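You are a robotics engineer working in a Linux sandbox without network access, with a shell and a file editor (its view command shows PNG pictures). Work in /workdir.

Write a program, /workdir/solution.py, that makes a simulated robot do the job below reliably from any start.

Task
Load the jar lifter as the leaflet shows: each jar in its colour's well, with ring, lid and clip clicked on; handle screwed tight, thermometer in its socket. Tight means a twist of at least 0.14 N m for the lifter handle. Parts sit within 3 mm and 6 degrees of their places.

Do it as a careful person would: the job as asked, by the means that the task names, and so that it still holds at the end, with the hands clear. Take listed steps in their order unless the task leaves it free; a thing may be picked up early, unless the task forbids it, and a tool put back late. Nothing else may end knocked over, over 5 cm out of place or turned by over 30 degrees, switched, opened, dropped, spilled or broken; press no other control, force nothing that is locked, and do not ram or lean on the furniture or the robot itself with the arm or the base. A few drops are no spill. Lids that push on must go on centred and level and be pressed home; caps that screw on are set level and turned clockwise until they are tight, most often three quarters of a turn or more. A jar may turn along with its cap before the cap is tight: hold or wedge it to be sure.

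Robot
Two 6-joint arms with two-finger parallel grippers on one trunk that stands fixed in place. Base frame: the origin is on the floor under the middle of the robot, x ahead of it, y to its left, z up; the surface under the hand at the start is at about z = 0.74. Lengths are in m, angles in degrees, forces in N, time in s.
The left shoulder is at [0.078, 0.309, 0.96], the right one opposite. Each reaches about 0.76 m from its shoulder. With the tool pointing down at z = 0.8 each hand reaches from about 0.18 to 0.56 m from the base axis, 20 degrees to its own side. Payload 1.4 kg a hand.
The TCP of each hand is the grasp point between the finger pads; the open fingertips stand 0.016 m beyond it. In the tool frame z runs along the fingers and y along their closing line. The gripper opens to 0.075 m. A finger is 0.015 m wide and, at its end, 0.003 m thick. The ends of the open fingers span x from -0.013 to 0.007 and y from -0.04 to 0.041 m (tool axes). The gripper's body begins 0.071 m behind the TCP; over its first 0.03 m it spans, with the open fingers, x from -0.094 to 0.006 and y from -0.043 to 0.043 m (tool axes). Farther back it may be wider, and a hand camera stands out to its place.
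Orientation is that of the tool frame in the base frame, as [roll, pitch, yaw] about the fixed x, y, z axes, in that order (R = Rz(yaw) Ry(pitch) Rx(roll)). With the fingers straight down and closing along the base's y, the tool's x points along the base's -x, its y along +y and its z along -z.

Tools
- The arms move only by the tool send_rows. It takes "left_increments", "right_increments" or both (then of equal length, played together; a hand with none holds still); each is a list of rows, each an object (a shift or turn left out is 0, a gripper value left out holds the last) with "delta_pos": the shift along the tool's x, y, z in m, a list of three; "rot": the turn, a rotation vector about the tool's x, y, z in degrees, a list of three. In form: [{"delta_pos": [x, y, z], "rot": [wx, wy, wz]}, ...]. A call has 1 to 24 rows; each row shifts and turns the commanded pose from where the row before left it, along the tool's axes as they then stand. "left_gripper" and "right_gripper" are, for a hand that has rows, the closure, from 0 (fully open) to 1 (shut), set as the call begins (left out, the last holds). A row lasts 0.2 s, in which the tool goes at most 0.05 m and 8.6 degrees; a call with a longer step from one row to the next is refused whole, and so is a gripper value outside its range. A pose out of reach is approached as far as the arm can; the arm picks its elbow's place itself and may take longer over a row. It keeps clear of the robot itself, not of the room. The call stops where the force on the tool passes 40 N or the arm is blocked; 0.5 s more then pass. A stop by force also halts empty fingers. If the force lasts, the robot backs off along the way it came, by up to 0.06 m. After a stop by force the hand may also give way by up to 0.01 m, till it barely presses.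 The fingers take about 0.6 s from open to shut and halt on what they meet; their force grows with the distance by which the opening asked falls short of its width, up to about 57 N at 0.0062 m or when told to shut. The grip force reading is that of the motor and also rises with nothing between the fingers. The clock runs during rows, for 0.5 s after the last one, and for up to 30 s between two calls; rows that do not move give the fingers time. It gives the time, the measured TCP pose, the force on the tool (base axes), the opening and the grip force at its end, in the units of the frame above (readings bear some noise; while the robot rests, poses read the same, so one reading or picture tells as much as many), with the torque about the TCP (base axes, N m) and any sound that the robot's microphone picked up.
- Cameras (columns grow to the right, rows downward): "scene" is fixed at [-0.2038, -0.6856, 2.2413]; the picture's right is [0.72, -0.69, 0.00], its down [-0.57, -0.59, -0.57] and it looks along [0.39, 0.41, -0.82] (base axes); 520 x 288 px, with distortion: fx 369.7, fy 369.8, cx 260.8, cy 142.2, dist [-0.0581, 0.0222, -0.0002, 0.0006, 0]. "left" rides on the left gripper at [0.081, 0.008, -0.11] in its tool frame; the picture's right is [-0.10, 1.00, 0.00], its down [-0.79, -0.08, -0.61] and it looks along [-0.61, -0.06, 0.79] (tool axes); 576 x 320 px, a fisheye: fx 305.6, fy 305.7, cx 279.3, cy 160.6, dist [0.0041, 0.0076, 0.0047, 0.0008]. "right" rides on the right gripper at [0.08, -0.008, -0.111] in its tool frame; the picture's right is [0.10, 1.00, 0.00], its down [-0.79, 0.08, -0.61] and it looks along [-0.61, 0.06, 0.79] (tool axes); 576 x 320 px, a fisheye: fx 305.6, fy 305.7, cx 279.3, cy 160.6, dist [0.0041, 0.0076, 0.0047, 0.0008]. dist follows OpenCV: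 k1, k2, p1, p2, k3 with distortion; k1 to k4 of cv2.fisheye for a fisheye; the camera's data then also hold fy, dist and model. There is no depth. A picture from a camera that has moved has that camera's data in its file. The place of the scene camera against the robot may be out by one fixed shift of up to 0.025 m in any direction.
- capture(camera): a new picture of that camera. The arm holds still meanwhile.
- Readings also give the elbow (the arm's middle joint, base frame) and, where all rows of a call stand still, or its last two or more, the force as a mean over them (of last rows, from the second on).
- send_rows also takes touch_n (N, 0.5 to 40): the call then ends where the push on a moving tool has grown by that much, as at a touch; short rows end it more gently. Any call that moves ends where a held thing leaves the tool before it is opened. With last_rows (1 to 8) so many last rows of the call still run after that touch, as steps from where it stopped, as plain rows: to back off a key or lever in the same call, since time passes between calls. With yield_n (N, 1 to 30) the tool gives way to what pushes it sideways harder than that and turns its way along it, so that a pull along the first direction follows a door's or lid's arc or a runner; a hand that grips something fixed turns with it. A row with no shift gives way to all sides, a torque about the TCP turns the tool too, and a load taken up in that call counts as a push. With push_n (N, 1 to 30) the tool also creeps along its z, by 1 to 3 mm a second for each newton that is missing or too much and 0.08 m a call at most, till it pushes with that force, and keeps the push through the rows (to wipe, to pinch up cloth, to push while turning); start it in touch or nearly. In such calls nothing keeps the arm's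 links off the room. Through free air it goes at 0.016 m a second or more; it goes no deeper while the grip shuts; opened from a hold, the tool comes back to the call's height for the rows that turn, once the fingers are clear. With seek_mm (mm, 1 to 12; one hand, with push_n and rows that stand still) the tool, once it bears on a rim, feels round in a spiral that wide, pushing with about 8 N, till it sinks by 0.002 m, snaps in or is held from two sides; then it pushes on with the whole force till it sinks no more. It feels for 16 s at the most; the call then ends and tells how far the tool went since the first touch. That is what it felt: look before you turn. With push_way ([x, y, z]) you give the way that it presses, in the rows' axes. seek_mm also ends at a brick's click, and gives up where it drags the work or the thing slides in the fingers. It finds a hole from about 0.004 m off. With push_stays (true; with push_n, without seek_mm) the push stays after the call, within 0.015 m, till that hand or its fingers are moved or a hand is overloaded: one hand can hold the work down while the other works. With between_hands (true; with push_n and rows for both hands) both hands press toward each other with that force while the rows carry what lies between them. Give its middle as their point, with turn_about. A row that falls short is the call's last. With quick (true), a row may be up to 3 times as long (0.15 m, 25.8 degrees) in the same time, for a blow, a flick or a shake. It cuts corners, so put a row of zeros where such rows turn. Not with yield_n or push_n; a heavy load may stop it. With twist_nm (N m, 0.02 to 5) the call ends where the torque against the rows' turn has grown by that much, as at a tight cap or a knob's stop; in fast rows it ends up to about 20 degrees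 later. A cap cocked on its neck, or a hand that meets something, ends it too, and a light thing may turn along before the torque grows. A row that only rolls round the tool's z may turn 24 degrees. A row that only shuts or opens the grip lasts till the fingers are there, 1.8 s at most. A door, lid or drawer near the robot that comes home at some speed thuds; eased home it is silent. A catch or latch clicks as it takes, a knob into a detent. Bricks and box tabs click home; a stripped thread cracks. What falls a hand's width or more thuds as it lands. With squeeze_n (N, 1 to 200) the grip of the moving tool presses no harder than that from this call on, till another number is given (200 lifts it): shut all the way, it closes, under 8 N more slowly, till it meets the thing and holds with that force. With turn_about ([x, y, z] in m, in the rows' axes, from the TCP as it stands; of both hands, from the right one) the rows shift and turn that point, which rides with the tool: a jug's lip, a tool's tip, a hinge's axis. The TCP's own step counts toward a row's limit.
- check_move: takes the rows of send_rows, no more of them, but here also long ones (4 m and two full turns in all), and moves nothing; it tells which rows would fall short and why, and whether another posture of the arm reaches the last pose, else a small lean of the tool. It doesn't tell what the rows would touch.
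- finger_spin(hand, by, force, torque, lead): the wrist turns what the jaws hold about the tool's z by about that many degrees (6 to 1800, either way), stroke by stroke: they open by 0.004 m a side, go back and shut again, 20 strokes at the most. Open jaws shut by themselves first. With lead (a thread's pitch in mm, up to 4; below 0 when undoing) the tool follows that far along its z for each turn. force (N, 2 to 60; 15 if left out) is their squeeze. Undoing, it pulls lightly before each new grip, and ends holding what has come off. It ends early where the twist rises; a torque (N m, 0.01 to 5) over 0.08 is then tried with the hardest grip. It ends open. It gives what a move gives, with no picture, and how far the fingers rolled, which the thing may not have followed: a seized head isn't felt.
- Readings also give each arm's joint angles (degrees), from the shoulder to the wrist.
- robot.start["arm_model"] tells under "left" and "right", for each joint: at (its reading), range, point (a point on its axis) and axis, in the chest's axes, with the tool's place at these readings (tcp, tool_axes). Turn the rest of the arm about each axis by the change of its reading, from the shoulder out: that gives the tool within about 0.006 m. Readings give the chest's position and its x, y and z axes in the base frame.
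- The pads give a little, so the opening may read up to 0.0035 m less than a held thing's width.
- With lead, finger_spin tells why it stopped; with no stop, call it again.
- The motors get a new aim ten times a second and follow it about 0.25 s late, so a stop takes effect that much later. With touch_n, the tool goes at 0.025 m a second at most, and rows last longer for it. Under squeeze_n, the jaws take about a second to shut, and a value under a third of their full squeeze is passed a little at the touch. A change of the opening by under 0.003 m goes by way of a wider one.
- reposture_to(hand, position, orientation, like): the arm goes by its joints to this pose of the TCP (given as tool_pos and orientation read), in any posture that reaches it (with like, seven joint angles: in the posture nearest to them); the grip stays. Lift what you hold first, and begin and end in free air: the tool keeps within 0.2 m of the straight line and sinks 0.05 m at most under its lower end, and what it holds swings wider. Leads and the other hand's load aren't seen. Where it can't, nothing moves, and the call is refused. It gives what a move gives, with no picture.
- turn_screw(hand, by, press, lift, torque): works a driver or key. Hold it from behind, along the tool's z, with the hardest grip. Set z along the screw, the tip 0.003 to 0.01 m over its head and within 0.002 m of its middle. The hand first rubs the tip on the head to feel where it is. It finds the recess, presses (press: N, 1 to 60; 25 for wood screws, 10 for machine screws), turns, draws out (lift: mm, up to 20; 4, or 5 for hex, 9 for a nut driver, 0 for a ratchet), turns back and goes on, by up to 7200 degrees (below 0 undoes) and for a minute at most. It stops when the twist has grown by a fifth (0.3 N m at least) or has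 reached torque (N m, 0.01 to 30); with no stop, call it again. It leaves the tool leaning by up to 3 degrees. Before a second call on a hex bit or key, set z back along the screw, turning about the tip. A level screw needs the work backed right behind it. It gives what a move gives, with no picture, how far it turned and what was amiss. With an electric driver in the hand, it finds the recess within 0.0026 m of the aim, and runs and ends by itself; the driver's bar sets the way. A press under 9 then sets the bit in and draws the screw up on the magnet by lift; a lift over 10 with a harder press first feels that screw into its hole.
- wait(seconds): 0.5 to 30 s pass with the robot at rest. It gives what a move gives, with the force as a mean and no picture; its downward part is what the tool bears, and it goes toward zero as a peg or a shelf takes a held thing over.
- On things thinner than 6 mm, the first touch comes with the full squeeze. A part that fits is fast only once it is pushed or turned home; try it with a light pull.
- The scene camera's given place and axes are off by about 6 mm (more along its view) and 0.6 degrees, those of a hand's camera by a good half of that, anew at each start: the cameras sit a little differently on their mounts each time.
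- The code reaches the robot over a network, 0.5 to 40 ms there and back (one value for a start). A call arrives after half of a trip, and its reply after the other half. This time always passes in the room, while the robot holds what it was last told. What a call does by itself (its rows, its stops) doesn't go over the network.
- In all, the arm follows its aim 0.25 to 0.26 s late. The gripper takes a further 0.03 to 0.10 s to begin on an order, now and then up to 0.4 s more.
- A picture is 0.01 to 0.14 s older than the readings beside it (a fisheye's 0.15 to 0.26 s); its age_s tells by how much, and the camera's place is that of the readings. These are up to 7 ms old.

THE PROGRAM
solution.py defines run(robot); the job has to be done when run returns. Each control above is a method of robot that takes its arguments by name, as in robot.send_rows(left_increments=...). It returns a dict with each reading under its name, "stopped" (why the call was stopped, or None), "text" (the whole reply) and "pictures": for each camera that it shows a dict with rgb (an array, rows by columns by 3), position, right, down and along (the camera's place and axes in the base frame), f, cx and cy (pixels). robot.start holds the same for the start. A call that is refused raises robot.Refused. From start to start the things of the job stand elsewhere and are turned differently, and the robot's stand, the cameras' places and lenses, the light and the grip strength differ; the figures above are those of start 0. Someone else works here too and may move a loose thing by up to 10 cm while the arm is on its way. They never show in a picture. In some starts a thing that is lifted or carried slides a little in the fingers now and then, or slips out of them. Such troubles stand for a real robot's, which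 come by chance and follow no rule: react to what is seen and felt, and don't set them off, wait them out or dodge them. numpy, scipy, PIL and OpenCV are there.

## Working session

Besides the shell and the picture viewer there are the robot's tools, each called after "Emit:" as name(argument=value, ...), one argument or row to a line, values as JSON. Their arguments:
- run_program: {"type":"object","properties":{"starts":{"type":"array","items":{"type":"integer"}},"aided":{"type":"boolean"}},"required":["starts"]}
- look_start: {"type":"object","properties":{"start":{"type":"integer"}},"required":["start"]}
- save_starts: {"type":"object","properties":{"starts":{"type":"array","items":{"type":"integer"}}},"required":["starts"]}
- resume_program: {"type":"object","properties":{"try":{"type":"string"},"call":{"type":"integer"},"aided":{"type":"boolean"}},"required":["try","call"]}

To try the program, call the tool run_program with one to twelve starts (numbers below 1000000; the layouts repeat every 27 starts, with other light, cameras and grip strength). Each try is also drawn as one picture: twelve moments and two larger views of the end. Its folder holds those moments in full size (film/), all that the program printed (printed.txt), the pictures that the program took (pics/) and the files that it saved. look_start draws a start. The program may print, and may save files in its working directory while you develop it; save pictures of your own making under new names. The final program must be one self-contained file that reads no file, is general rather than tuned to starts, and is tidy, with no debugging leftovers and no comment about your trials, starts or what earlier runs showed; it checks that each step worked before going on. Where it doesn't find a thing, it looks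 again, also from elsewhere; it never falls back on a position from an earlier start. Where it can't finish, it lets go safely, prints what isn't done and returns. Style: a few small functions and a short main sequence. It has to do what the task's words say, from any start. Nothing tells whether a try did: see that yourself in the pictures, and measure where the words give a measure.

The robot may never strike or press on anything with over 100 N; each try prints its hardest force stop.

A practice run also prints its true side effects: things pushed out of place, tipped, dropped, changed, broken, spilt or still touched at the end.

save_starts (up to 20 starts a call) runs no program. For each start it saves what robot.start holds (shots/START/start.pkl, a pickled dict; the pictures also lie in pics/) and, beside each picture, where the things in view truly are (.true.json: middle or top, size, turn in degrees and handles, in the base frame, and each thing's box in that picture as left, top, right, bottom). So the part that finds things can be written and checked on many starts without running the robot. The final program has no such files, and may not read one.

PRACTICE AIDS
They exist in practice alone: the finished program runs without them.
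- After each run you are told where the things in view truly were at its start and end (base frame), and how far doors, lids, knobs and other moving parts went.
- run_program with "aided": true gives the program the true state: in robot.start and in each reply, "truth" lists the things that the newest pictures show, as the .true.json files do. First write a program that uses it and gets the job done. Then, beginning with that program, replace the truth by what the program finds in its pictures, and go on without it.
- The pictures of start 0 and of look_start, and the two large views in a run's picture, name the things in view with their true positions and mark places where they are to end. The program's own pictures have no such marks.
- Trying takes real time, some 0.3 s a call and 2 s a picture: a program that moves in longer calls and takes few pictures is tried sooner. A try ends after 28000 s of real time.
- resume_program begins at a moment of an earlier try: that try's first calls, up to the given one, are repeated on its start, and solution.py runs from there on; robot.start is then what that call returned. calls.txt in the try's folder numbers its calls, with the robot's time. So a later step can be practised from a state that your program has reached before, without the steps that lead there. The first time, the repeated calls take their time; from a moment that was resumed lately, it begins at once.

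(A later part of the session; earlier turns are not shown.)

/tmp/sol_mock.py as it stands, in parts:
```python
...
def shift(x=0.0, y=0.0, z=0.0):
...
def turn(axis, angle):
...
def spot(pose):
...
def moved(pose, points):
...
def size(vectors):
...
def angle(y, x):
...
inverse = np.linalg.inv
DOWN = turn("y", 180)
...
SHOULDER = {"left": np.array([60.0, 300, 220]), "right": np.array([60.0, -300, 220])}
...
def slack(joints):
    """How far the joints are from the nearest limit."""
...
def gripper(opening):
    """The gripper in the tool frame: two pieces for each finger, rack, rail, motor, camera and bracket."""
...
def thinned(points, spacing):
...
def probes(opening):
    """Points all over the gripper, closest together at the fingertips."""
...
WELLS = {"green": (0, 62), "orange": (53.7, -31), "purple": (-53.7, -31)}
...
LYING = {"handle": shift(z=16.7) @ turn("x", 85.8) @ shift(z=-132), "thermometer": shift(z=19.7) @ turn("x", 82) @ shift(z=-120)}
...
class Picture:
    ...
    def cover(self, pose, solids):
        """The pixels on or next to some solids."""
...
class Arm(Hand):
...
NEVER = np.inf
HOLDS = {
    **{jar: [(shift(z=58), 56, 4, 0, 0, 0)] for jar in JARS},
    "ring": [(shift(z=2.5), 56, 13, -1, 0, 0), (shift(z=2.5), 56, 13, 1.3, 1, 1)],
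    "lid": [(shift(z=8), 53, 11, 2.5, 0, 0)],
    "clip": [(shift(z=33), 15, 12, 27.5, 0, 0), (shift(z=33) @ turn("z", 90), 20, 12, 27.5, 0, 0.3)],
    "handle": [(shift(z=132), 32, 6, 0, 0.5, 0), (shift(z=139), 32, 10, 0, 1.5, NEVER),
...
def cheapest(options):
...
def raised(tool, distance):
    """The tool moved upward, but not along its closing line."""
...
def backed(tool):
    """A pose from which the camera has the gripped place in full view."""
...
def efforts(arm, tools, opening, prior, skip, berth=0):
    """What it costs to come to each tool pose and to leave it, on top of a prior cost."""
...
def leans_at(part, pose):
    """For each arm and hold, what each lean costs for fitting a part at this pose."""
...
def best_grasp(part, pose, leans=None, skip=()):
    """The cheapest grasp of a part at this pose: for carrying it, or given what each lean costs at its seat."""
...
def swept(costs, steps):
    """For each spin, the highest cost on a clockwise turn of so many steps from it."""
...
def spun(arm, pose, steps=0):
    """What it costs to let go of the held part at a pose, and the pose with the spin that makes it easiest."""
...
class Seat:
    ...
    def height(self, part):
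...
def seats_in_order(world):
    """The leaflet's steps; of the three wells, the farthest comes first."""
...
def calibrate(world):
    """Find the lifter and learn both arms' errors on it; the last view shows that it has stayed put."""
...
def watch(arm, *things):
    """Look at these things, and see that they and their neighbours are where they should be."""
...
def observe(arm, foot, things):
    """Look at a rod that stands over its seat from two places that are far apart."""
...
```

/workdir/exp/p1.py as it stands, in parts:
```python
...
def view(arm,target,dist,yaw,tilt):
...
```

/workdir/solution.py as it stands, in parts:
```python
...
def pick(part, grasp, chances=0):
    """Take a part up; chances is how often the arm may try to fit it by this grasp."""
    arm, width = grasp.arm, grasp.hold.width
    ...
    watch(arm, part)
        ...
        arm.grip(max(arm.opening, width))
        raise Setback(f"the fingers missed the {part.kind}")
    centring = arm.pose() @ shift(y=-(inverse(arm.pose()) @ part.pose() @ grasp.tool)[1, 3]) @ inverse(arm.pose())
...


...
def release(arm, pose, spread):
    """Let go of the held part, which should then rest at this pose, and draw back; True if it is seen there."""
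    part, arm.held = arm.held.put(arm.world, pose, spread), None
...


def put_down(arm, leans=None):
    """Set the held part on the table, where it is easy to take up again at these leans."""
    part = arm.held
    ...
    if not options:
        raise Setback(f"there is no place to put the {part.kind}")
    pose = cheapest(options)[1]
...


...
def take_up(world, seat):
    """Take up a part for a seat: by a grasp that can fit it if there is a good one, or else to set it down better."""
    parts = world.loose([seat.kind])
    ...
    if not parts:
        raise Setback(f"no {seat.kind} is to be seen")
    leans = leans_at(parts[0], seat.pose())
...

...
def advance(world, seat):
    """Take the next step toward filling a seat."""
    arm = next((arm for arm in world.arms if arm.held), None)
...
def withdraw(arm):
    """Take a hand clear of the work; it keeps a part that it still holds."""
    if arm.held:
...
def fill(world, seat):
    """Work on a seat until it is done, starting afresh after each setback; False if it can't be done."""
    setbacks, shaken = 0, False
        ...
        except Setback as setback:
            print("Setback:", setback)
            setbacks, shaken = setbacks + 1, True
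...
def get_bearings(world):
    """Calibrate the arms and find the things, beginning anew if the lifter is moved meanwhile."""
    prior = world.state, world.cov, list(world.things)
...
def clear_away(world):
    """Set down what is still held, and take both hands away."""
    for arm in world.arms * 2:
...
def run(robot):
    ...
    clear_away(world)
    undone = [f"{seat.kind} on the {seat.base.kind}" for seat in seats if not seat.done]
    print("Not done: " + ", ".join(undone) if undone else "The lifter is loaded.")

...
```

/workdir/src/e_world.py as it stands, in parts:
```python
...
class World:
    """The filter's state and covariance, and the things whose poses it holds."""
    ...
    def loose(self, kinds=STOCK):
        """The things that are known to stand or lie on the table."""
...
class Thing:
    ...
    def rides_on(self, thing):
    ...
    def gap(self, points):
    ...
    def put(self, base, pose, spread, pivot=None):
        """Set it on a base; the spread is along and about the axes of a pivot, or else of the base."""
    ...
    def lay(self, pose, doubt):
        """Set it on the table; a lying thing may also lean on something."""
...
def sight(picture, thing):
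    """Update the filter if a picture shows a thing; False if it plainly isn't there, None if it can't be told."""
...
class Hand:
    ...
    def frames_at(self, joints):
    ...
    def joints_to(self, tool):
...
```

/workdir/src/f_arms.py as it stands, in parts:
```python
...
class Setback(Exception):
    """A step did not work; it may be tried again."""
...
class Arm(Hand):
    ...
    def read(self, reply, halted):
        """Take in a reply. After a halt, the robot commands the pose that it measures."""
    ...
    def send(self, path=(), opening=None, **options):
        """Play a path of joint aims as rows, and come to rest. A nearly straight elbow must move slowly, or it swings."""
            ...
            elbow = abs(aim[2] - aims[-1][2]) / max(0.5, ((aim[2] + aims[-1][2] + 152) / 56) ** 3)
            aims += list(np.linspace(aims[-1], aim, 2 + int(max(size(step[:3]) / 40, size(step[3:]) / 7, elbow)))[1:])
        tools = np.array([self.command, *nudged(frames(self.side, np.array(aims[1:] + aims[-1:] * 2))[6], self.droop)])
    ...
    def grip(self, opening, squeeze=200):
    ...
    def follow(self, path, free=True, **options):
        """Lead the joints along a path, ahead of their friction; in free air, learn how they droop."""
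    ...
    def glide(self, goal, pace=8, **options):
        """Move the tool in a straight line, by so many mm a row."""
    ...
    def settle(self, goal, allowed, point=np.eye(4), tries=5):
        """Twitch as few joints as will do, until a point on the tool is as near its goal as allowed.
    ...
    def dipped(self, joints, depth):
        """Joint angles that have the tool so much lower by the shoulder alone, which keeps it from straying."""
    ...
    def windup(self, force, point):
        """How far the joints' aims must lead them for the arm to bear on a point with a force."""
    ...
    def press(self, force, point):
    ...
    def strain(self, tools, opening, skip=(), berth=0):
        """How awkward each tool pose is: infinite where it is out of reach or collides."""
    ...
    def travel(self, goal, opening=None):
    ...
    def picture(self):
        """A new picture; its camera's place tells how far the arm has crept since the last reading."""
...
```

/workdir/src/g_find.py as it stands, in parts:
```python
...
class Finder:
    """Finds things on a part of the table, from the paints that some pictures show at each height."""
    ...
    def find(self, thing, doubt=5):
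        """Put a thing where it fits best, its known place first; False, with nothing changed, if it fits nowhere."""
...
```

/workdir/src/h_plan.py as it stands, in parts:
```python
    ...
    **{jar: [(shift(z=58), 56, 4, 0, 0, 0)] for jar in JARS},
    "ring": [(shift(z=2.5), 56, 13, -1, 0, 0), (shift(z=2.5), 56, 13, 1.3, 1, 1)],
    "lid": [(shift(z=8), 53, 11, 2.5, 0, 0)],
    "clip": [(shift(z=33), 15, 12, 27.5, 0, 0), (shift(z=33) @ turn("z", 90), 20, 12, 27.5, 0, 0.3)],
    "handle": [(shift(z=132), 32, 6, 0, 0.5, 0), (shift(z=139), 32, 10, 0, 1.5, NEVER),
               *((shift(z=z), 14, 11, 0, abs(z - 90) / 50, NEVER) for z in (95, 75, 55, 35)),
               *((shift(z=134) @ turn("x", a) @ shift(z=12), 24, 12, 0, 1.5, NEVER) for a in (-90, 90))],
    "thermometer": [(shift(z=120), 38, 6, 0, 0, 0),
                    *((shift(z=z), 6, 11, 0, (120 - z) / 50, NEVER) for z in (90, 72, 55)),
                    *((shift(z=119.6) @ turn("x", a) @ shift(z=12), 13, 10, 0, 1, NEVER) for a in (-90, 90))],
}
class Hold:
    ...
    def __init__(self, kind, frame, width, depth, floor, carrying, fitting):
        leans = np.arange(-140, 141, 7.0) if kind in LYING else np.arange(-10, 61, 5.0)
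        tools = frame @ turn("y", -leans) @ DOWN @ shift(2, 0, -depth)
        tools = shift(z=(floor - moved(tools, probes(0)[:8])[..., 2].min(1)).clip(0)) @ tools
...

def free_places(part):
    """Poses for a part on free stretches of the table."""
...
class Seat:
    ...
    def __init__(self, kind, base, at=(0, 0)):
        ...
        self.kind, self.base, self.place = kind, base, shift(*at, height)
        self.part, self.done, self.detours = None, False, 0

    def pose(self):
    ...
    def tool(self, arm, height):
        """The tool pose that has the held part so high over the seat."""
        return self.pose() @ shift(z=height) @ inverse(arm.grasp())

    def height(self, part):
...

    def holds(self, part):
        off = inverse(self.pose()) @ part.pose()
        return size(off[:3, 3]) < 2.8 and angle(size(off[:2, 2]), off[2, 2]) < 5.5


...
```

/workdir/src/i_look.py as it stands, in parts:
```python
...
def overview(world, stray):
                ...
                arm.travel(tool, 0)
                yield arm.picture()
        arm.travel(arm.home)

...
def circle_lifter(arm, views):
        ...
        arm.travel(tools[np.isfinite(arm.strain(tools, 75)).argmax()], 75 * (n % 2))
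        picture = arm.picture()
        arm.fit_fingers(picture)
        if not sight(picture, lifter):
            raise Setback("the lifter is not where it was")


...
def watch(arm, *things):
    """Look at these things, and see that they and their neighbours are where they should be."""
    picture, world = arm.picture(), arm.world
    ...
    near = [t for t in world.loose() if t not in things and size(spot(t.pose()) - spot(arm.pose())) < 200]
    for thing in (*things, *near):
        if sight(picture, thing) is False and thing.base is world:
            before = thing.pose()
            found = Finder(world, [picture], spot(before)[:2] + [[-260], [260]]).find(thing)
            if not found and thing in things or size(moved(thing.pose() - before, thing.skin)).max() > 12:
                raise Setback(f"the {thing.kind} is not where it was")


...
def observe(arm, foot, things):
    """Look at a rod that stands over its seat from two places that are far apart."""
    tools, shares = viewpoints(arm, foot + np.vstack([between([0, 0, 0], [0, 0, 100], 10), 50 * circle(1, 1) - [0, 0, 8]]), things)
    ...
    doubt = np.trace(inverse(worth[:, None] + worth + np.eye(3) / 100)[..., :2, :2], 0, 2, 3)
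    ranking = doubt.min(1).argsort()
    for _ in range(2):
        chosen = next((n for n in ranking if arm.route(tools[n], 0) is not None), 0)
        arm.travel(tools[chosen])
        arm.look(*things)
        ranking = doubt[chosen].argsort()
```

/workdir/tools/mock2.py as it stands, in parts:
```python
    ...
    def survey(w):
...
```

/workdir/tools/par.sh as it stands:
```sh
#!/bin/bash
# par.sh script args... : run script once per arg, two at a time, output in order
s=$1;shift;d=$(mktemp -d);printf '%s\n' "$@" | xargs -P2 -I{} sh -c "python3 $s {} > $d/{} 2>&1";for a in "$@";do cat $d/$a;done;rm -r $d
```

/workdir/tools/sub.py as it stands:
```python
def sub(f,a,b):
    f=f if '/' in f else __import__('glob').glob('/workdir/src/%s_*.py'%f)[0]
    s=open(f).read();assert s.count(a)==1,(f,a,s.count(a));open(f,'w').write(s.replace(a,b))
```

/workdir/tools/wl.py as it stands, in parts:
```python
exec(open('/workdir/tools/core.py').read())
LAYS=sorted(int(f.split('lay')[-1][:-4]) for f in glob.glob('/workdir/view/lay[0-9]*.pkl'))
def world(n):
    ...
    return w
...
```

```bash
cd /workdir && cat > /tmp/ed.py <<'E'
exec(open('/workdir/tools/sub.py').read())
sub('f','size(step[3:]) / 7, elbow','size(step[3:]) / 6.5, elbow')
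sub('h','''    "ring": [(shift(z=2.5), 56, 13, -1, 0, 0), (shift(z=2.5), 56, 13, 1.3, 1, 1)],''','''    "ring": [(shift(z=2.5), 56, 9, -4, 0, 0), (shift(z=2.5), 56, 13, 1.3, 1, 1)],''')
sub('h','''    "clip": [(shift(z=33), 15, 12, 27.5, 0, 0), (shift(z=33) @ turn("z", 90), 20, 12, 27.5, 0, 0.3)],
    "handle": [(shift(z=132), 32, 6, 0, 0.5, 0), (shift(z=139), 32, 10, 0, 1.5, NEVER),
               *((shift(z=z), 14, 11, 0, abs(z - 90) / 50, NEVER) for z in (95, 75, 55, 35)),
               *((shift(z=134) @ turn("x", a) @ shift(z=12), 24, 12, 0, 1.5, NEVER) for a in (-90, 90))],
    "thermometer": [(shift(z=120), 38, 6, 0, 0, 0),
                    *((shift(z=z), 6, 11, 0, (120 - z) / 50, NEVER) for z in (90, 72, 55)),
                    *((shift(z=119.6) @ turn("x", a) @ shift(z=12), 13, 10, 0, 1, NEVER) for a in (-90, 90))],''','''    "clip": [(shift(z=33), 15, 11, 27.5, 0, 0), (shift(z=33) @ turn("z", 90), 20, 11, 27.5, 0, 0.3)],
    "handle": [(shift(z=132), 32, 3, 0, 0.5, 0), (shift(z=132), 32, 7, 0, 1, 1), (shift(z=139), 32, 10, 0, 1.5, NEVER),
               (shift(z=110), 14, 12, 0, 1, NEVER), (shift(z=95), 14, 7, 0, 0, NEVER),
               *((shift(z=z), 14, 11, 0, 0.5 + (95 - z) / 50, NEVER) for z in (95, 75, 55, 35))],
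    "thermometer": [(shift(z=120), 38, 1, 0, 0, 0), (shift(z=120), 38, 7, 0, 1, 1), (shift(z=90), 6, 6, 0, 0.3, NEVER),
                    *((shift(z=z), 6, 11, 0, (130 - z) / 50, NEVER) for z in (90, 72, 55)),
                    *((shift(z=119.6) @ turn("x", a) @ shift(z=12), 13, 9, 0, 1, NEVER) for a in (-90, 90))],''')
sub('h','shift(2, 0, -depth)','shift(0.4 * (17 - depth), 0, -depth)')
sub('h','''        self.part, self.done, self.detours = None, False, 0
''','''        self.spin, self.part, self.done, self.detours = np.eye(4), None, False, 0
''')
sub('h','''        return self.pose() @ shift(z=height) @ inverse(arm.grasp())
''','''        return self.pose() @ self.spin @ shift(z=height) @ inverse(arm.grasp())
''')
sub('h','''    def holds(self, part):
        off = inverse(self.pose()) @ part.pose()
        return size(off[:3, 3]) < 2.8 and angle(size(off[:2, 2]), off[2, 2]) < 5.5
''','''    def miss(self, part):
        return size(spot(part.pose() - self.pose())[:2])

    def holds(self, part, height=0):
        off = shift(z=-height) @ inverse(self.pose()) @ part.pose()
        return size(spot(off)) < 2.8 and angle(size(off[:2, 2]), off[2, 2]) < 5.5

    def take(self, part, height=0):
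        self.part = part.put(self.base, self.pose() @ shift(z=height), [0.6, 0.6, 0.1 + height / 3, 0.1, 0.1, 0.01])
''')
sub('h','''def free_places(part):''','''def middle(thing):
    """The point on the table under a thing's middle, or under a rod's head."""
    return spot(thing.pose() @ inverse(LYING.get(thing.kind, np.eye(4)))) * [1, 1, 0]


def remoteness(thing, offset=np.zeros(3)):
    """How far a thing, or the lifter's farthest well, would be from the nearer shoulder."""
    marks = spot(thing.pose() @ shift(*np.transpose([*WELLS.values()]))) if thing.kind == "lifter" else [middle(thing)]
    return np.max([np.min([size((mark + offset - at)[..., :2]) for at in SHOULDER.values()], 0) for mark in marks], 0)


def burdens(part):
    """The rods that lie on a part."""
    return [rod for rod in part.world.loose(LYING) if rod is not part
            and part.gap(moved(inverse(part.pose()) @ shift(z=[-4, -10, -18]) @ rod.pose(), rod.skin)).min() < 0]


def best_shove(arm, thing):
    """Where shut fingers should begin to push a thing nearer, on a line through its middle, and by how much."""
    world, away, radius = arm.world, middle(thing) - SHOULDER[arm.side], 32 if thing.kind in LYING else thing.extent + 15
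    high = np.array([radius, radius, moved(thing.pose(), thing.skin)[:, 2].max().clip(9, 38) - 6, 25, 65, 110])
    x, y, z, yaw, tilt, spin = world.random.uniform([-radius, -radius, 3, -25, 0, -110], high, (100000, 6)).T
    tools = shift(*middle(thing)) @ shift(x, y, z) @ turn("z", angle(away[1], away[0]) + yaw) @ turn("y", -tilt)
    tools = tools @ DOWN @ turn("z", spin) @ shift(z=-16)
    tools = tools[slack(arm.joints_to(tools)) > 0][:10000]
    tips = moved(tools, thinned(np.vstack([solid.lines for solid in gripper(0)[:2]]), 4))
    gaps = thing.gap(moved(inverse(thing.pose()), tips))
    ways = (middle(thing) - tips[np.arange(len(tips)), gaps.argmin(1)]) * [1, 1, 0]
    ways *= (-np.sign(ways @ away) / size(ways))[:, None]
    bites = thing.gap(moved(inverse(thing.pose()), tips + 18 * ways[:, None] + [0, 0, 4])).min(1) < 0
    cost = efforts(arm, tools, 0, np.where(bites & (abs(gaps.min(1) - 5) < 2), -8 * tools[:, 2, 2] ** 2, NEVER), [])
    options, fixtures = [(NEVER, None, None)], set(world.things) - set(world.loose(["lifter", "block", "board"]))
    for length in (10, 20, 30) if thing.kind == "block" else (10, 20, 30, 40, 50):
        able = np.isfinite(cost)
        tools, ways, cost = tools[able], ways[able], cost[able]
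        skin = moved(thing.pose(), thinned(thing.skin, 10)) + length * ways[:, None]
        cost += np.where(world.gaps(skin, {thing, *fixtures}, -99).min(1) > 0, 0, NEVER)
        cost += arm.strain(shift(*ways.T * (length + 5)) @ tools, 0, [t for t in world.things if t.rides_on(thing)]) / 10
        options += zip(cost + remoteness(thing, length * ways) / 3, tools, ways * (length + 5))
    return cheapest(options)


def free_places(part):''')
sub('i','''                yield arm.picture()
''','''                picture = arm.picture()
                if arm.held:
                    picture.free &= ~picture.cover(arm.held.pose(), arm.held.solids)
                yield picture
''')
sub('i','''    """Look at these things, and see that they and their neighbours are where they should be."""''','''    """See that these things and their neighbours are where they should be; False if they are all hidden."""''')
sub('i','''    for thing in (*things, *near):
        if sight(picture, thing) is False and thing.base is world:
            before = thing.pose()
            found = Finder(world, [picture], spot(before)[:2] + [[-260], [260]]).find(thing)
            if not found and thing in things or size(moved(thing.pose() - before, thing.skin)).max() > 12:
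                raise Setback(f"the {thing.kind} is not where it was")
''','''    seen = {thing: sight(picture, thing) for thing in (*things, *near)}
    for thing in seen:
        if seen[thing] is False and thing.base is world:
            before = thing.pose()
            seen[thing] = Finder(world, [picture], spot(before)[:2] + [[-260], [260]]).find(thing)
            if not seen[thing] and thing in things or size(moved(thing.pose() - before, thing.skin)).max() > 12:
                raise Setback(f"the {thing.kind} is not where it was")
    return any(seen[thing] for thing in things)
''')
sub('i','''    """Look at a rod that stands over its seat from two places that are far apart."""''','''    """Look at a part on or over its seat from two places that are far apart; False if it or its base isn't seen."""''')
sub('i','''    ranking = doubt.min(1).argsort()
''','''    ranking, seen = doubt.min(1).argsort(), []
''')
sub('i','''        arm.look(*things)
        ranking = doubt[chosen].argsort()
''','''        seen.append(arm.look(*things))
        ranking = doubt[chosen].argsort()
    return any(any(view[:-1]) for view in seen) and any(view[-1] for view in seen)
''')
E
python3 /tmp/ed.py
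cat > src/j_skills.py <<'E'


# ------------------------------------------------------------------------------------- handling


def approach(arm, thing, tool, opening):
    """Bring a hand to a pose that is given in a thing's frame, looking on the way."""
    arm.other.travel(arm.other.home)
    arm.travel(backed(thing.pose() @ tool), opening)
    watch(arm, thing)
    arm.glide(raised(thing.pose() @ tool, 20 if thing.extent < 55 or opening < 40 else 35))
    watch(arm, thing)
    arm.glide(thing.pose() @ tool, 4)
    for n in range(3):
        twitched = arm.settle(thing.pose() @ tool, [1.3, 1.3, 0.8, 2, 2, 3], tries=4)
        if n and not twitched:
            break
        arm.look(thing)


def clasp(arm, width, squeeze):
    """Shut the fingers; False if they don't meet something of this width."""
    arm.grip(0, squeeze)
    return abs(arm.opening + 1 - width) < 3.5


def pick(part, grasp, chances=0):
    """Take a part up; chances is how often the arm may try to fit it by this grasp."""
    arm = grasp.arm
    approach(arm, part, grasp.tool, grasp.hold.opening)
    if not clasp(arm, grasp.hold.width, 20 if part.kind == "ring" else 200):
        raise Setback(f"the fingers missed the {part.kind}")
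    centring = arm.pose() @ shift(y=-(inverse(arm.pose()) @ part.pose() @ grasp.tool)[1, 3]) @ inverse(arm.pose())
    arm.held, arm.chances = part.put(arm, centring @ part.pose(), [1.5, 0.4, 1.5, 1.5, 3, 1.5], arm.pose()), chances
    arm.glide(shift(z=45) @ arm.pose(), 5)
    watch(arm)


def let_go(arm):
    arm.send([arm.joints])
    arm.grip(min(75, arm.opening + 11))


def release(arm, pose, spread, eye):
    """Let go of the held part, which should then rest at this pose, and draw back; True if it is seen there."""
    part, arm.held = arm.held.put(arm.world, pose, spread), None
    let_go(arm)
    arm.glide(raised(arm.pose(), 30), 5)
    seen = eye.look(arm.world.lifter, part)[1]
    arm.glide(arm.pose() @ shift(z=-45))
    return eye.look(arm.world.lifter, part)[1] or seen


def put_down(arm, leans=None):
    """Set the held part on the table, where it is easy to take up again at these leans."""
    part = arm.held
    over = shift(z=max(0, -moved(inverse(arm.grasp()), probes(0)[:8])[:, 2].min()))
    places = (spun(arm, over @ place) for place in free_places(part))
    options = [(cost / 3 + min(9, best_grasp(part, inverse(over) @ pose, leans).cost if leans else 0), pose)
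               for cost, pose in itertools.islice((place for place in places if place[0] < 9), 40)]
    if not options:
        raise Setback(f"there is no place to put the {part.kind}")
    pose = cheapest(options)[1]
    arm.other.travel(arm.other.home)
    arm.travel(shift(z=35) @ pose @ inverse(arm.grasp()))
    watch(arm)
    arm.glide(shift(z=-1) @ pose @ inverse(arm.grasp()), 3, free=False)
    release(arm, shift(*spot(part.pose() - pose)[:2]) @ inverse(over) @ pose, [3, 3, 0.1, 0.1, 0.1, 0.1], arm)
    watch(arm, part.lay(part.pose(), 5))


def rake(thing):
    """Push a thing nearer with the fingertips, with no more force than it takes, and see where it has got to."""
    thing.shoves += 1
    cost, tool, shove, arm = cheapest((*best_shove(arm, thing), arm) for arm in thing.world.arms)
    if cost == NEVER:
        raise Setback(f"the {thing.kind} can't be drawn nearer")
    approach(arm, thing, inverse(thing.pose()) @ tool, 0)
    start, way, gone, force = arm.pose(), shove / size(shove), 0, 0
    while gone < size(shove) and force < 14:
        arm.follow([arm.joints_to(shift(*way * (gone + 5)) @ start) + arm.windup(force * way, spot(arm.pose()))], free=False)
        before, gone = gone, max(gone, spot(arm.pose() - start) @ way)
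        force += gone < before + 2
    arm.glide(shift(*-4 * way) @ arm.pose(), 2, free=False)
    recover(thing.world)


def uncover(part):
    """Make room for a grasp: move the thing that is most in its way, or else draw the part nearer."""
    others = [thing for thing in part.world.loose(HOLDS) if thing is not part]
    if part.kind in LYING or part.shoves > 1:
        others += [thing for kind, most in (("block", 1), ("lifter", 4)) for thing in part.world.loose([kind]) if thing.shoves < most]
    grasp = best_grasp(part, part.pose(), skip=others)
    hand = moved(part.pose() @ grasp.tool, probes(grasp.hold.opening))
    others.sort(key=lambda thing: thing.gap(moved(inverse(thing.pose()), hand)).min())
    for other in burdens(part) + others[:3] * (grasp.cost < NEVER).item():
        if other.kind not in HOLDS:
            return rake(other)
        grasp = best_grasp(other, other.pose())
        if grasp.cost < NEVER:
            return pick(other, grasp)
    rake(part)


def take_up(world, seat):
    """Take up a part for a seat: by a grasp that can fit it if there is a good one, or else to set it down better."""
    parts = world.loose([seat.kind])
    parts = [part for part in parts if size(spot(part.pose() - seat.pose())) < 40] or parts
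    if not parts:
        raise Setback(f"no {seat.kind} is to be seen")
    leans = leans_at(parts[0], seat.pose())
    least = min(costs.min() for costs in leans.values())
    if least == NEVER:
        return rake(world.lifter)
    for prior, limit, chances in ((leans, least + 1.5 + seat.detours, 2), (None, NEVER, 0)):
        grasps = [(best_grasp(part, part.pose(), prior), part) for part in parts if not burdens(part)]
        for grasp, part in sorted(grasps, key=lambda pair: pair[0].cost):
            if grasp.cost < limit:
                seat.detours += not chances
                return pick(part, grasp, chances)
    uncover(min(parts, key=remoteness))


def withdraw(arm):
    """Take a hand clear of the work; it keeps a part that it still holds."""
    if arm.held:
        part, arm.held = arm.held, None
        arm.send([arm.joints] * 8)
        if arm.opening > 1.5:
            arm.held = part
        else:
            part.lay(shift(*spot(part.pose())[:2]) @ LYING.get(part.kind, np.eye(4)), 5)
    elif arm.opening > 1.5:
        let_go(arm)
    arm.glide(shift(z=35) @ arm.pose(), 4, free=False)
    arm.travel(arm.home)


def recover(world):
    for arm in sorted(world.arms, key=lambda arm: bool(arm.held)):
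        withdraw(arm)
    survey(world)
E
cat > src/k_fit.py <<'E'


# -------------------------------------------------------------------------------------- fitting

TIGHT = 0.26  # N m as read; this leaves room for the joints' friction


def aim(arm, seat, offset, look):
    """Bring the held part to where a dip of the shoulder takes it onto its seat."""
    for _ in range(3):
        look()
        if seat.height(arm.held) < seat.entry + 1:
            arm.glide(shift(z=seat.entry + 6 - seat.height(arm.held)) @ arm.pose(), 2)
            look()
        hover = arm.frames_at(arm.dipped(arm.joints_to(shift(*offset) @ seat.tool(arm, seat.entry)), -4))[6]
        if not arm.settle(hover, [0.7, 0.7, 2.5, 1.8, 1.8, 3 if seat.kind == "clip" else 15], arm.grasp(), 4):
            return


def catch_thread(arm, seat, look):
    """Turn the handle on its stud; True if it then withstands a light pull."""
    start = seat.spin
    for turned in (20, 40, 60):
        seat.spin = start @ turn("z", -turned)
        arm.glide(seat.tool(arm, 2), 4, free=False)
    arm.glide(seat.tool(arm, seat.entry + 4), 1.5, free=False)
    seat.spin = start
    look()
    return seat.height(arm.held) < seat.entry - 1.5


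def press_home(arm, seat, look):
    """Lower the held part and press on it; True if it is down, and if a clip has clicked."""
    arm.glide(seat.tool(arm, -3), 1.5, free=False)
    for force in np.linspace(0, seat.push, 2 + seat.push // 6)[1:]:
        if "snap" not in arm.heard:
            arm.press(force, spot(arm.held.pose()))
    return "snap" in arm.heard if seat.kind == "clip" else abs(seat.height(arm.held)) < min(6, seat.entry / 2)


def feel_in(arm, seat, things, eye):
    """Feel for the seat in ever wider dips; True once the held part is in it."""
    part, arm.heard = arm.held, ""
    finish = catch_thread if part.kind == "handle" else press_home

    def look():
        for hand in dict.fromkeys([arm, eye]):
            hand.look(*things)

    for n in range(12 if part.kind in LYING else 6):
        aim(arm, seat, spot(turn("z", 137.5 * n) @ shift(0.55 * np.sqrt(n))), look)
        if seat.miss(part) < 5:
            arm.follow(arm.dipped(arm.joints, np.linspace(2, seat.height(part) - seat.entry + 7, 6)), free=False)
            if eye is not arm:
                eye.look(*things)
            if seat.height(part) < seat.entry - 2.5 and seat.miss(part) < 5 and finish(arm, seat, look):
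                return True
            arm.glide(shift(z=seat.entry + 6 - seat.height(part)) @ arm.pose(), 2)
    return False


def inspect(arm, seat, part):
    """Look at a part from two sides; True if it sits in its place."""
    part.put(part.base, seat.pose(), [2, 2, 3, 4, 4, 0.01])
    things = [*dict.fromkeys([arm.world.lifter, seat.base, part])]
    return observe(arm, spot(seat.pose() @ shift(z=seat.entry)), things) and seat.holds(part)


def insert(arm, seat):
    """Put the held part in its seat. The other hand watches a rod's foot, or a seat that the part hides."""
    part, arm.chances = arm.held, arm.chances - 1
    things = [*dict.fromkeys([arm.world.lifter, seat.base, part])]
    cost, pose = spun(arm, seat.pose(), 10 * (part.kind == "handle"))
    if cost == NEVER:
        raise Setback(f"the {part.kind} can't be fitted as it is held")
    seat.spin = inverse(seat.pose()) @ pose
    arm.other.travel(arm.other.home)
    arm.travel(seat.tool(arm, seat.entry + 25))
    eye = arm if watch(arm, *things[:-1]) and part.kind not in LYING else arm.other
    arm.glide(seat.tool(arm, seat.entry + 7), 4)
    if eye is not arm and not observe(eye, spot(seat.pose() @ shift(z=seat.entry)), things):
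        raise Setback(f"the {part.kind} isn't seen over its seat")
    if not feel_in(arm, seat, things, eye):
        raise Setback(f"the {part.kind} won't go into its seat")
    proud = 4.5 * (part.kind == "handle")
    seat.part = part if part.kind in ("handle", "clip") else None
    seen = release(arm, seat.pose() @ shift(z=proud), [1.5, 1.5, 2.5, 4, 4, 0.01], eye)
    if not (seat.part or seen and seat.holds(part) or inspect(eye, seat, part)):
        raise Setback(f"the {part.kind} doesn't sit right")
    seat.take(part, proud)


def stroke(arm, seat, tool, span, squeeze):
    """Turn the handle clockwise, with a grip that slips before the lifter turns; tells the twist at the end."""
    handle, twists = seat.part, []
    arm.glide(seat.pose() @ tool, 10)
    watch(arm, seat.base, handle)
    arm.settle(handle.pose() @ tool, [1, 1, 2, 2, 2, 5], tries=3)
    if not clasp(arm, holds("handle")[0].width, squeeze):
        seat.part = None
        handle.put(arm.world, handle.pose(), 1)
        raise Setback("the fingers missed the handle")
    for turned in (span - 54, span - 36, span - 18, span):
        arm.glide(handle.pose() @ turn("z", -turned) @ tool, free=False)
        twists.append(arm.reply[arm.side + "_torque"][2])
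    let_go(arm)
    seat.take(handle, max(0, seat.height(handle) - span / 400))
    return np.mean(twists)


def tighten(world, seat):
    """Screw the handle down, in the longest strokes that an arm makes with ease; grip harder while it slips."""
    hold, options, squeeze = holds("handle")[0], [], 20
    seat.take(seat.part, np.clip(seat.height(seat.part), 0, 4.5))
    for arm in world.arms:
        costs = efforts(arm, seat.pose() @ hold.tools, hold.opening, hold.fitting, [seat.part])
        for steps in (21, 18, 15, 12):
            cost = swept(costs, steps)
            options.append((cost.min() + 20 / steps, arm, hold.tools.reshape(-1, 4, 4)[cost.argmin()], 6 * steps))
    cost, arm, tool, span = cheapest(options)
    if cost == NEVER:
        raise Setback("the handle is out of reach")
    arm.other.travel(arm.other.home)
    arm.travel(raised(seat.pose() @ tool, 40), hold.opening)
    watch(arm, world.lifter, seat.part)
    for _ in range(2700 // span):
        twist = stroke(arm, seat, tool, span, squeeze)
        squeeze += 4 * (twist > TIGHT / 2)
        if twist > TIGHT:
            break
    arm.glide(raised(arm.pose(), 40), 5)
    if twist <= TIGHT or not inspect(arm, seat, seat.part):
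        raise Setback("the handle doesn't get tight")
E
cat > src/l_job.py <<'E'


# -------------------------------------------------------------------------------------- the job


def advance(world, seat):
    """Take the next step toward filling a seat."""
    arm = next((arm for arm in world.arms if arm.held), None)
    for part in world.loose([seat.kind]):
        if part.kind == "handle" and part.pose()[2, 2] > 0.9:  # only its stud keeps a handle upright
            seat.part = part
    if seat.part:
        if seat.kind == "handle":
            tighten(world, seat)
        seat.take(seat.part)
        seat.done = True
    elif arm and arm.chances:
        insert(arm, seat)
    elif arm:
        put_down(arm, leans_at(arm.held, seat.pose()) if arm.held.kind == seat.kind else None)
    elif remoteness(world.lifter) > 555 and world.lifter.shoves < 4:
        rake(world.lifter)
    else:
        take_up(world, seat)


def fill(world, seat):
    """Work on a seat until it is done, starting afresh after each setback; False if it can't be done."""
    setbacks, shaken = 0, False
    for _ in range(40):
        try:
            if shaken:
                recover(world)
            shaken = False
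            advance(world, seat)
        except Setback as setback:
            print("Setback:", setback)
            setbacks, shaken = setbacks + 1, True
        if seat.done or setbacks > 8:
            break
    return seat.done


def get_bearings(world):
    """Calibrate the arms and find the things, beginning anew if the lifter is moved meanwhile."""
    prior = world.state, world.cov, list(world.things)
    for _ in range(5):
        try:
            calibrate(world)
            survey(world)
            return True
        except Setback as setback:
            print("Setback:", setback)
            world.state, world.cov, world.things[:] = prior
    return False


def clear_away(world):
    """Set down what is still held, and take both hands away."""
    for arm in world.arms * 2:
        try:
            if arm.held:
                put_down(arm)
            withdraw(arm)
        except Setback as setback:
            print("Setback:", setback)


def run(robot):
    world = World()
    for side in SHOULDER:
        Arm(robot, world, side)
    going = get_bearings(world)
    seats = seats_in_order(world)
    try:
        for seat in seats:
            going = going and fill(world, seat)
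    finally:
        clear_away(world)
        undone = [f"{seat.kind} on the {seat.base.kind}" for seat in seats if not seat.done]
        print("Not done: " + ", ".join(undone) if undone else "The lifter is loaded.")
E
cat > tools/r1.py <<'E'
# rake planning: r1.py N:kind
exec(open('/workdir/tools/wl.py').read())
n,k=sys.argv[1].split(':');w=world(int(n));t=max((t for t in w.loose() if t.kind.startswith(k)),key=rad);out=[]
for i in range(5):
    t0=time.time();cost,tool,shove,arm=cheapest((*best_shove(a,t),a) for a in w.arms)
    if cost==NEVER: out.append('NEVER r%d'%remoteness(t));break
    q=arm.joints_to(tool);r0=remoteness(t);t.lay(shift(*shove*(1-5/size(shove)))@t.pose(),1)
    out.append('%s r%d>%d len%d z%.0f tilt%.0f j3 %.0f j6 %.0f %.0fs'%(arm.side[0],r0,remoteness(t),size(shove)-4.9,(tool@shift(z=16))[2,3],np.degrees(np.arccos(-tool[2,2])),q[2],q[5],time.time()-t0))
    if k=='block' or (k=='lifter' and remoteness(t)<555) or (t.kind in HOLDS and best_grasp(t,t.pose()).cost<NEVER): break
print(sys.argv[1],' | '.join(out))
E
cat tools/core.py | head -30; tools/par.sh tools/r1.py 0:lid 12:lid 15:lid 17:lid 21:lid 1:lifter 3:lifter 2:block 6:block 20:block 5:h 9:t
```

```text
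import glob,sys,os,pickle,time
os.environ['OMP_NUM_THREADS']=os.environ['OPENBLAS_NUM_THREADS']='1'
sys.path.insert(0,'/workdir/tools')
from mont import mont
for _f in sorted(glob.glob('/workdir/src/[a-y]_*.py')): exec(compile(open(_f).read(),_f,'exec'))
cv2.setNumThreads(1)
np.set_printoptions(precision=2,suppress=True,linewidth=200)
exec(open('/workdir/exp/dev.py').read())
def draw(m,w=None,zoom=320,text=''):
    px=m.pixels(m.points)[0]
    if len(px)==0: return np.zeros((zoom,zoom,3),'u1')
    c=(px.min(0)+px.max(0))/2;w=w or max(np.ptp(px,axis=0).max()*1.15+10,40);s=zoom/w
    im=cv2.warpAffine(m.picture.data['rgb'][...,::-1].copy(),np.array([[-s,0,zoom/2+s*c[0]],[0,-s,zoom/2+s*c[1]]]),(zoom,zoom),flags=cv2.INTER_CUBIC)
    g=m.trust*np.exp(-m.miss**2/2) if hasattr(m,'miss') and len(m.miss)==len(px) else np.zeros(len(px))
    for p,k in zip(px,g): cv2.circle(im,tuple(np.round((zoom/2-s*(p-c))*16).astype(int)),14,(0,255,0) if k>.5 else (255,0,0),-1,cv2.LINE_AA,4)
    cv2.putText(im,'%s e%.2f c%.2f s%.2f z%.1f'%(text,m.edge,m.colour,m.seen,size(m.z)),(2,12),0,0.42,(0,255,255),1)
    return im

class Dummy:
    start=pickle.load(open('/workdir/shots/0/start.pkl','rb'))
def thaw(f):
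    d=pickle.load(gzip.open(f))
    if 'all' in d: w=unfreeze(d,Dummy)
    else:
        w=World();A=[Arm(Dummy,w,s) for s in SHOULDER]
        for t in d['things']: t['kind']+=' jar'*(t['kind']+' jar' in JARS)
        w.things=w.things[1:]+[Thing(w,t['kind']) for t in d['things'][2:]];O=[w]+w.arms+w.things
        for a,v in zip(A,d['arms']): vars(a).update(v);a.held=O[v['held']] if v['held'] else None;a.body.solids=gripper(round(a.opening))
        for t,v in zip(w.things,d['things']): vars(t).update(v);t.base=O[v['base']]
        w.state,w.cov=d['state'],d['cov'];w.lifter=next(t for t in w.things if t.kind=='lifter')
Traceback (most recent call last):
  File "/workdir/tools/r1.py", line 5, in <module>
    t0=time.time();cost,tool,shove,arm=cheapest((*best_shove(a,t),a) for a in w.arms)
                                       ~~~~~~~~^^^^^^^^^^^^^^^^^^^^^^^^^^^^^^^^^^^^^^
  File "/workdir/src/h_plan.py", line 45, in cheapest
    return min(options, key=lambda option: option[0])
  File "/workdir/tools/r1.py", line 5, in <genexpr>
    t0=time.time();cost,tool,shove,arm=cheapest((*best_shove(a,t),a) for a in w.arms)
                                                  ~~~~~~~~~~^^^^^
  File "/workdir/src/h_plan.py", line 120, in best_shove
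    tips = moved(tools, thinned(np.vstack([solid.lines for solid in gripper(0)[:2]]), 4))
  File "/workdir/src/a_geom.py", line 54, in moved
    return points @ np.swapaxes(pose[..., :3, :3], -1, -2) + pose[..., None, :3, 3]
           ~~~~~~~^~~~~~~~~~~~~~~~~~~~~~~~~~~~~~~~~~~~~~~~
ValueError: matmul: Input operand 1 has a mismatch in its core dimension 0, with gufunc signature (n?,k),(k,m?)->(n?,m?) (size 3 is different from 6)
Traceback (most recent call last):
  File "/workdir/tools/r1.py", line 5, in <module>
    t0=time.time();cost,tool,shove,arm=cheapest((*best_shove(a,t),a) for a in w.arms)
                                       ~~~~~~~~^^^^^^^^^^^^^^^^^^^^^^^^^^^^^^^^^^^^^^
  File "/workdir/src/h_plan.py", line 45, in cheapest
    return min(options, key=lambda option: option[0])
  File "/workdir/tools/r1.py", line 5, in <genexpr>
    t0=time.time();cost,tool,shove,arm=cheapest((*best_shove(a,t),a) for a in w.arms)
                                                  ~~~~~~~~~~^^^^^
  File "/workdir/src/h_plan.py", line 120, in best_shove
    tips = moved(tools, thinned(np.vstack([solid.lines for solid in gripper(0)[:2]]), 4))
  File "/workdir/src/a_geom.py", line 54, in moved
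    return points @ np.swapaxes(pose[..., :3, :3], -1, -2) + pose[..., None, :3, 3]
           ~~~~~~~^~~~~~~~~~~~~~~~~~~~~~~~~~~~~~~~~~~~~~~~
ValueError: matmul: Input operand 1 has a mismatch in its core dimension 0, with gufunc signature (n?,k),(k,m?)->(n?,m?) (size 3 is different from 6)
Traceback (most recent call last):
  File "/workdir/tools/r1.py", line 5, in <module>
    t0=time.time();cost,tool,shove,arm=cheapest((*best_shove(a,t),a) for a in w.arms)
                                       ~~~~~~~~^^^^^^^^^^^^^^^^^^^^^^^^^^^^^^^^^^^^^^
  File "/workdir/src/h_plan.py", line 45, in cheapest
    return min(options, key=lambda option: option[0])
  File "/workdir/tools/r1.py", line 5, in <genexpr>
    t0=time.time();cost,tool,shove,arm=cheapest((*best_shove(a,t),a) for a in w.arms)
                                                  ~~~~~~~~~~^^^^^
  File "/workdir/src/h_plan.py", line 120, in best_shove
    tips = moved(tools, thinned(np.vstack([solid.lines for solid in gripper(0)[:2]]), 4))
  File "/workdir/src/a_geom.py", line 54, in moved
    return points @ np.swapaxes(pose[..., :3, :3], -1, -2) + pose[..., None, :3, 3]
           ~~~~~~~^~~~~~~~~~~~~~~~~~~~~~~~~~~~~~~~~~~~~~~~
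ValueError: matmul: Input operand 1 has a mismatch in its core dimension 0, with gufunc signature (n?,k),(k,m?)->(n?,m?) (size 3 is different from 6)
Traceback (most recent call last):
  File "/workdir/tools/r1.py", line 5, in <module>
    t0=time.time();cost,tool,shove,arm=cheapest((*best_shove(a,t),a) for a in w.arms)
                                       ~~~~~~~~^^^^^^^^^^^^^^^^^^^^^^^^^^^^^^^^^^^^^^
  File "/workdir/src/h_plan.py", line 45, in cheapest
    return min(options, key=lambda option: option[0])
  File "/workdir/tools/r1.py", line 5, in <genexpr>
    t0=time.time();cost,tool,shove,arm=cheapest((*best_shove(a,t),a) for a in w.arms)
                                                  ~~~~~~~~~~^^^^^
  File "/workdir/src/h_plan.py", line 120, in best_shove
    tips = moved(tools, thinned(np.vstack([solid.lines for solid in gripper(0)[:2]]), 4))
  File "/workdir/src/a_geom.py", line 54, in moved
    return points @ np.swapaxes(pose[..., :3, :3], -1, -2) + pose[..., None, :3, 3]
           ~~~~~~~^~~~~~~~~~~~~~~~~~~~~~~~~~~~~~~~~~~~~~~~
ValueError: matmul: Input operand 1 has a mismatch in its core dimension 0, with gufunc signature (n?,k),(k,m?)->(n?,m?) (size 3 is different from 6)
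Traceback (most recent call last):
  File "/workdir/tools/r1.py", line 5, in <module>
    t0=time.time();cost,tool,shove,arm=cheapest((*best_shove(a,t),a) for a in w.arms)
                                       ~~~~~~~~^^^^^^^^^^^^^^^^^^^^^^^^^^^^^^^^^^^^^^
  File "/workdir/src/h_plan.py", line 45, in cheapest
    return min(options, key=lambda option: option[0])
  File "/workdir/tools/r1.py", line 5, in <genexpr>
    t0=time.time();cost,tool,shove,arm=cheapest((*best_shove(a,t),a) for a in w.arms)
                                                  ~~~~~~~~~~^^^^^
  File "/workdir/src/h_plan.py", line 120, in best_shove
    tips = moved(tools, thinned(np.vstack([solid.lines for solid in gripper(0)[:2]]), 4))
  File "/workdir/src/a_geom.py", line 54, in moved
    return points @ np.swapaxes(pose[..., :3, :3], -1, -2) + pose[..., None, :3, 3]
           ~~~~~~~^~~~~~~~~~~~~~~~~~~~~~~~~~~~~~~~~~~~~~~~
ValueError: matmul: Input operand 1 has a mismatch in its core dimension 0, with gufunc signature (n?,k),(k,m?)->(n?,m?) (size 3 is different from 6)
Traceback (most recent call last):
  File "/workdir/tools/r1.py", line 5, in <module>
    t0=time.time();cost,tool,shove,arm=cheapest((*best_shove(a,t),a) for a in w.arms)
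                                       ~~~~~~~~^^^^^^^^^^^^^^^^^^^^^^^^^^^^^^^^^^^^^^
  File "/workdir/src/h_plan.py", line 45, in cheapest
    return min(options, key=lambda option: option[0])
  File "/workdir/tools/r1.py", line 5, in <genexpr>
    t0=time.time();cost,tool,shove,arm=cheapest((*best_shove(a,t),a) for a in w.arms)
                                                  ~~~~~~~~~~^^^^^
  File "/workdir/src/h_plan.py", line 120, in best_shove
    tips = moved(tools, thinned(np.vstack([solid.lines for solid in gripper(0)[:2]]), 4))
  File "/workdir/src/a_geom.py", line 54, in moved
    return points @ np.swapaxes(pose[..., :3, :3], -1, -2) + pose[..., None, :3, 3]
           ~~~~~~~^~~~~~~~~~~~~~~~~~~~~~~~~~~~~~~~~~~~~~~~
ValueError: matmul: Input operand 1 has a mismatch in its core dimension 0, with gufunc signature (n?,k),(k,m?)->(n?,m?) (size 3 is different from 6)
Traceback (most recent call last):
  File "/workdir/tools/r1.py", line 5, in <module>
    t0=time.time();cost,tool,shove,arm=cheapest((*best_shove(a,t),a) for a in w.arms)
                                       ~~~~~~~~^^^^^^^^^^^^^^^^^^^^^^^^^^^^^^^^^^^^^^
  File "/workdir/src/h_plan.py", line 45, in cheapest
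    return min(options, key=lambda option: option[0])
  File "/workdir/tools/r1.py", line 5, in <genexpr>
    t0=time.time();cost,tool,shove,arm=cheapest((*best_shove(a,t),a) for a in w.arms)
                                                  ~~~~~~~~~~^^^^^
  File "/workdir/src/h_plan.py", line 120, in best_shove
    tips = moved(tools, thinned(np.vstack([solid.lines for solid in gripper(0)[:2]]), 4))
  File "/workdir/src/a_geom.py", line 54, in moved
    return points @ np.swapaxes(pose[..., :3, :3], -1, -2) + pose[..., None, :3, 3]
           ~~~~~~~^~~~~~~~~~~~~~~~~~~~~~~~~~~~~~~~~~~~~~~~
ValueError: matmul: Input operand 1 has a mismatch in its core dimension 0, with gufunc signature (n?,k),(k,m?)->(n?,m?) (size 3 is different from 6)
Traceback (most recent call last):
  File "/workdir/tools/r1.py", line 5, in <module>
    t0=time.time();cost,tool,shove,arm=cheapest((*best_shove(a,t),a) for a in w.arms)
                                       ~~~~~~~~^^^^^^^^^^^^^^^^^^^^^^^^^^^^^^^^^^^^^^
  File "/workdir/src/h_plan.py", line 45, in cheapest
    return min(options, key=lambda option: option[0])
  File "/workdir/tools/r1.py", line 5, in <genexpr>
    t0=time.time();cost,tool,shove,arm=cheapest((*best_shove(a,t),a) for a in w.arms)
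                                                  ~~~~~~~~~~^^^^^
  File "/workdir/src/h_plan.py", line 120, in best_shove
    tips = moved(tools, thinned(np.vstack([solid.lines for solid in gripper(0)[:2]]), 4))
  File "/workdir/src/a_geom.py", line 54, in moved
    return points @ np.swapaxes(pose[..., :3, :3], -1, -2) + pose[..., None, :3, 3]
           ~~~~~~~^~~~~~~~~~~~~~~~~~~~~~~~~~~~~~~~~~~~~~~~
ValueError: matmul: Input operand 1 has a mismatch in its core dimension 0, with gufunc signature (n?,k),(k,m?)->(n?,m?) (size 3 is different from 6)
Traceback (most recent call last):
  File "/workdir/tools/r1.py", line 5, in <module>
    t0=time.time();cost,tool,shove,arm=cheapest((*best_shove(a,t),a) for a in w.arms)
                                       ~~~~~~~~^^^^^^^^^^^^^^^^^^^^^^^^^^^^^^^^^^^^^^
  File "/workdir/src/h_plan.py", line 45, in cheapest
    return min(options, key=lambda option: option[0])
  File "/workdir/tools/r1.py", line 5, in <genexpr>
    t0=time.time();cost,tool,shove,arm=cheapest((*best_shove(a,t),a) for a in w.arms)
                                                  ~~~~~~~~~~^^^^^
  File "/workdir/src/h_plan.py", line 120, in best_shove
    tips = moved(tools, thinned(np.vstack([solid.lines for solid in gripper(0)[:2]]), 4))
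  File "/workdir/src/a_geom.py", line 54, in moved
    return points @ np.swapaxes(pose[..., :3, :3], -1, -2) + pose[..., None, :3, 3]
           ~~~~~~~^~~~~~~~~~~~~~~~~~~~~~~~~~~~~~~~~~~~~~~~
ValueError: matmul: Input operand 1 has a mismatch in its core dimension 0, with gufunc signature (n?,k),(k,m?)->(n?,m?) (size 3 is different from 6)
Traceback (most recent call last):
  File "/workdir/tools/r1.py", line 5, in <module>
    t0=time.time();cost,tool,shove,arm=cheapest((*best_shove(a,t),a) for a in w.arms)
                                       ~~~~~~~~^^^^^^^^^^^^^^^^^^^^^^^^^^^^^^^^^^^^^^
  File "/workdir/src/h_plan.py", line 45, in cheapest
    return min(options, key=lambda option: option[0])
  File "/workdir/tools/r1.py", line 5, in <genexpr>
    t0=time.time();cost,tool,shove,arm=cheapest((*best_shove(a,t),a) for a in w.arms)
                                                  ~~~~~~~~~~^^^^^
  File "/workdir/src/h_plan.py", line 120, in best_shove
    tips = moved(tools, thinned(np.vstack([solid.lines for solid in gripper(0)[:2]]), 4))
  File "/workdir/src/a_geom.py", line 54, in moved
    return points @ np.swapaxes(pose[..., :3, :3], -1, -2) + pose[..., None, :3, 3]
           ~~~~~~~^~~~~~~~~~~~~~~~~~~~~~~~~~~~~~~~~~~~~~~~
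ValueError: matmul: Input operand 1 has a mismatch in its core dimension 0, with gufunc signature (n?,k),(k,m?)->(n?,m?) (size 3 is different from 6)
Traceback (most recent call last):
  File "/workdir/tools/r1.py", line 5, in <module>
    t0=time.time();cost,tool,shove,arm=cheapest((*best_shove(a,t),a) for a in w.arms)
                                       ~~~~~~~~^^^^^^^^^^^^^^^^^^^^^^^^^^^^^^^^^^^^^^
  File "/workdir/src/h_plan.py", line 45, in cheapest
    return min(options, key=lambda option: option[0])
  File "/workdir/tools/r1.py", line 5, in <genexpr>
    t0=time.time();cost,tool,shove,arm=cheapest((*best_shove(a,t),a) for a in w.arms)
                                                  ~~~~~~~~~~^^^^^
  File "/workdir/src/h_plan.py", line 120, in best_shove
    tips = moved(tools, thinned(np.vstack([solid.lines for solid in gripper(0)[:2]]), 4))
  File "/workdir/src/a_geom.py", line 54, in moved
    return points @ np.swapaxes(pose[..., :3, :3], -1, -2) + pose[..., None, :3, 3]
           ~~~~~~~^~~~~~~~~~~~~~~~~~~~~~~~~~~~~~~~~~~~~~~~
ValueError: matmul: Input operand 1 has a mismatch in its core dimension 0, with gufunc signature (n?,k),(k,m?)->(n?,m?) (size 3 is different from 6)
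Traceback (most recent call last):
  File "/workdir/tools/r1.py", line 5, in <module>
    t0=time.time();cost,tool,shove,arm=cheapest((*best_shove(a,t),a) for a in w.arms)
                                       ~~~~~~~~^^^^^^^^^^^^^^^^^^^^^^^^^^^^^^^^^^^^^^
  File "/workdir/src/h_plan.py", line 45, in cheapest
    return min(options, key=lambda option: option[0])
  File "/workdir/tools/r1.py", line 5, in <genexpr>
    t0=time.time();cost,tool,shove,arm=cheapest((*best_shove(a,t),a) for a in w.arms)
                                                  ~~~~~~~~~~^^^^^
  File "/workdir/src/h_plan.py", line 120, in best_shove
    tips = moved(tools, thinned(np.vstack([solid.lines for solid in gripper(0)[:2]]), 4))
  File "/workdir/src/a_geom.py", line 54, in moved
    return points @ np.swapaxes(pose[..., :3, :3], -1, -2) + pose[..., None, :3, 3]
           ~~~~~~~^~~~~~~~~~~~~~~~~~~~~~~~~~~~~~~~~~~~~~~~
ValueError: matmul: Input operand 1 has a mismatch in its core dimension 0, with gufunc signature (n?,k),(k,m?)->(n?,m?) (size 3 is different from 6)
```

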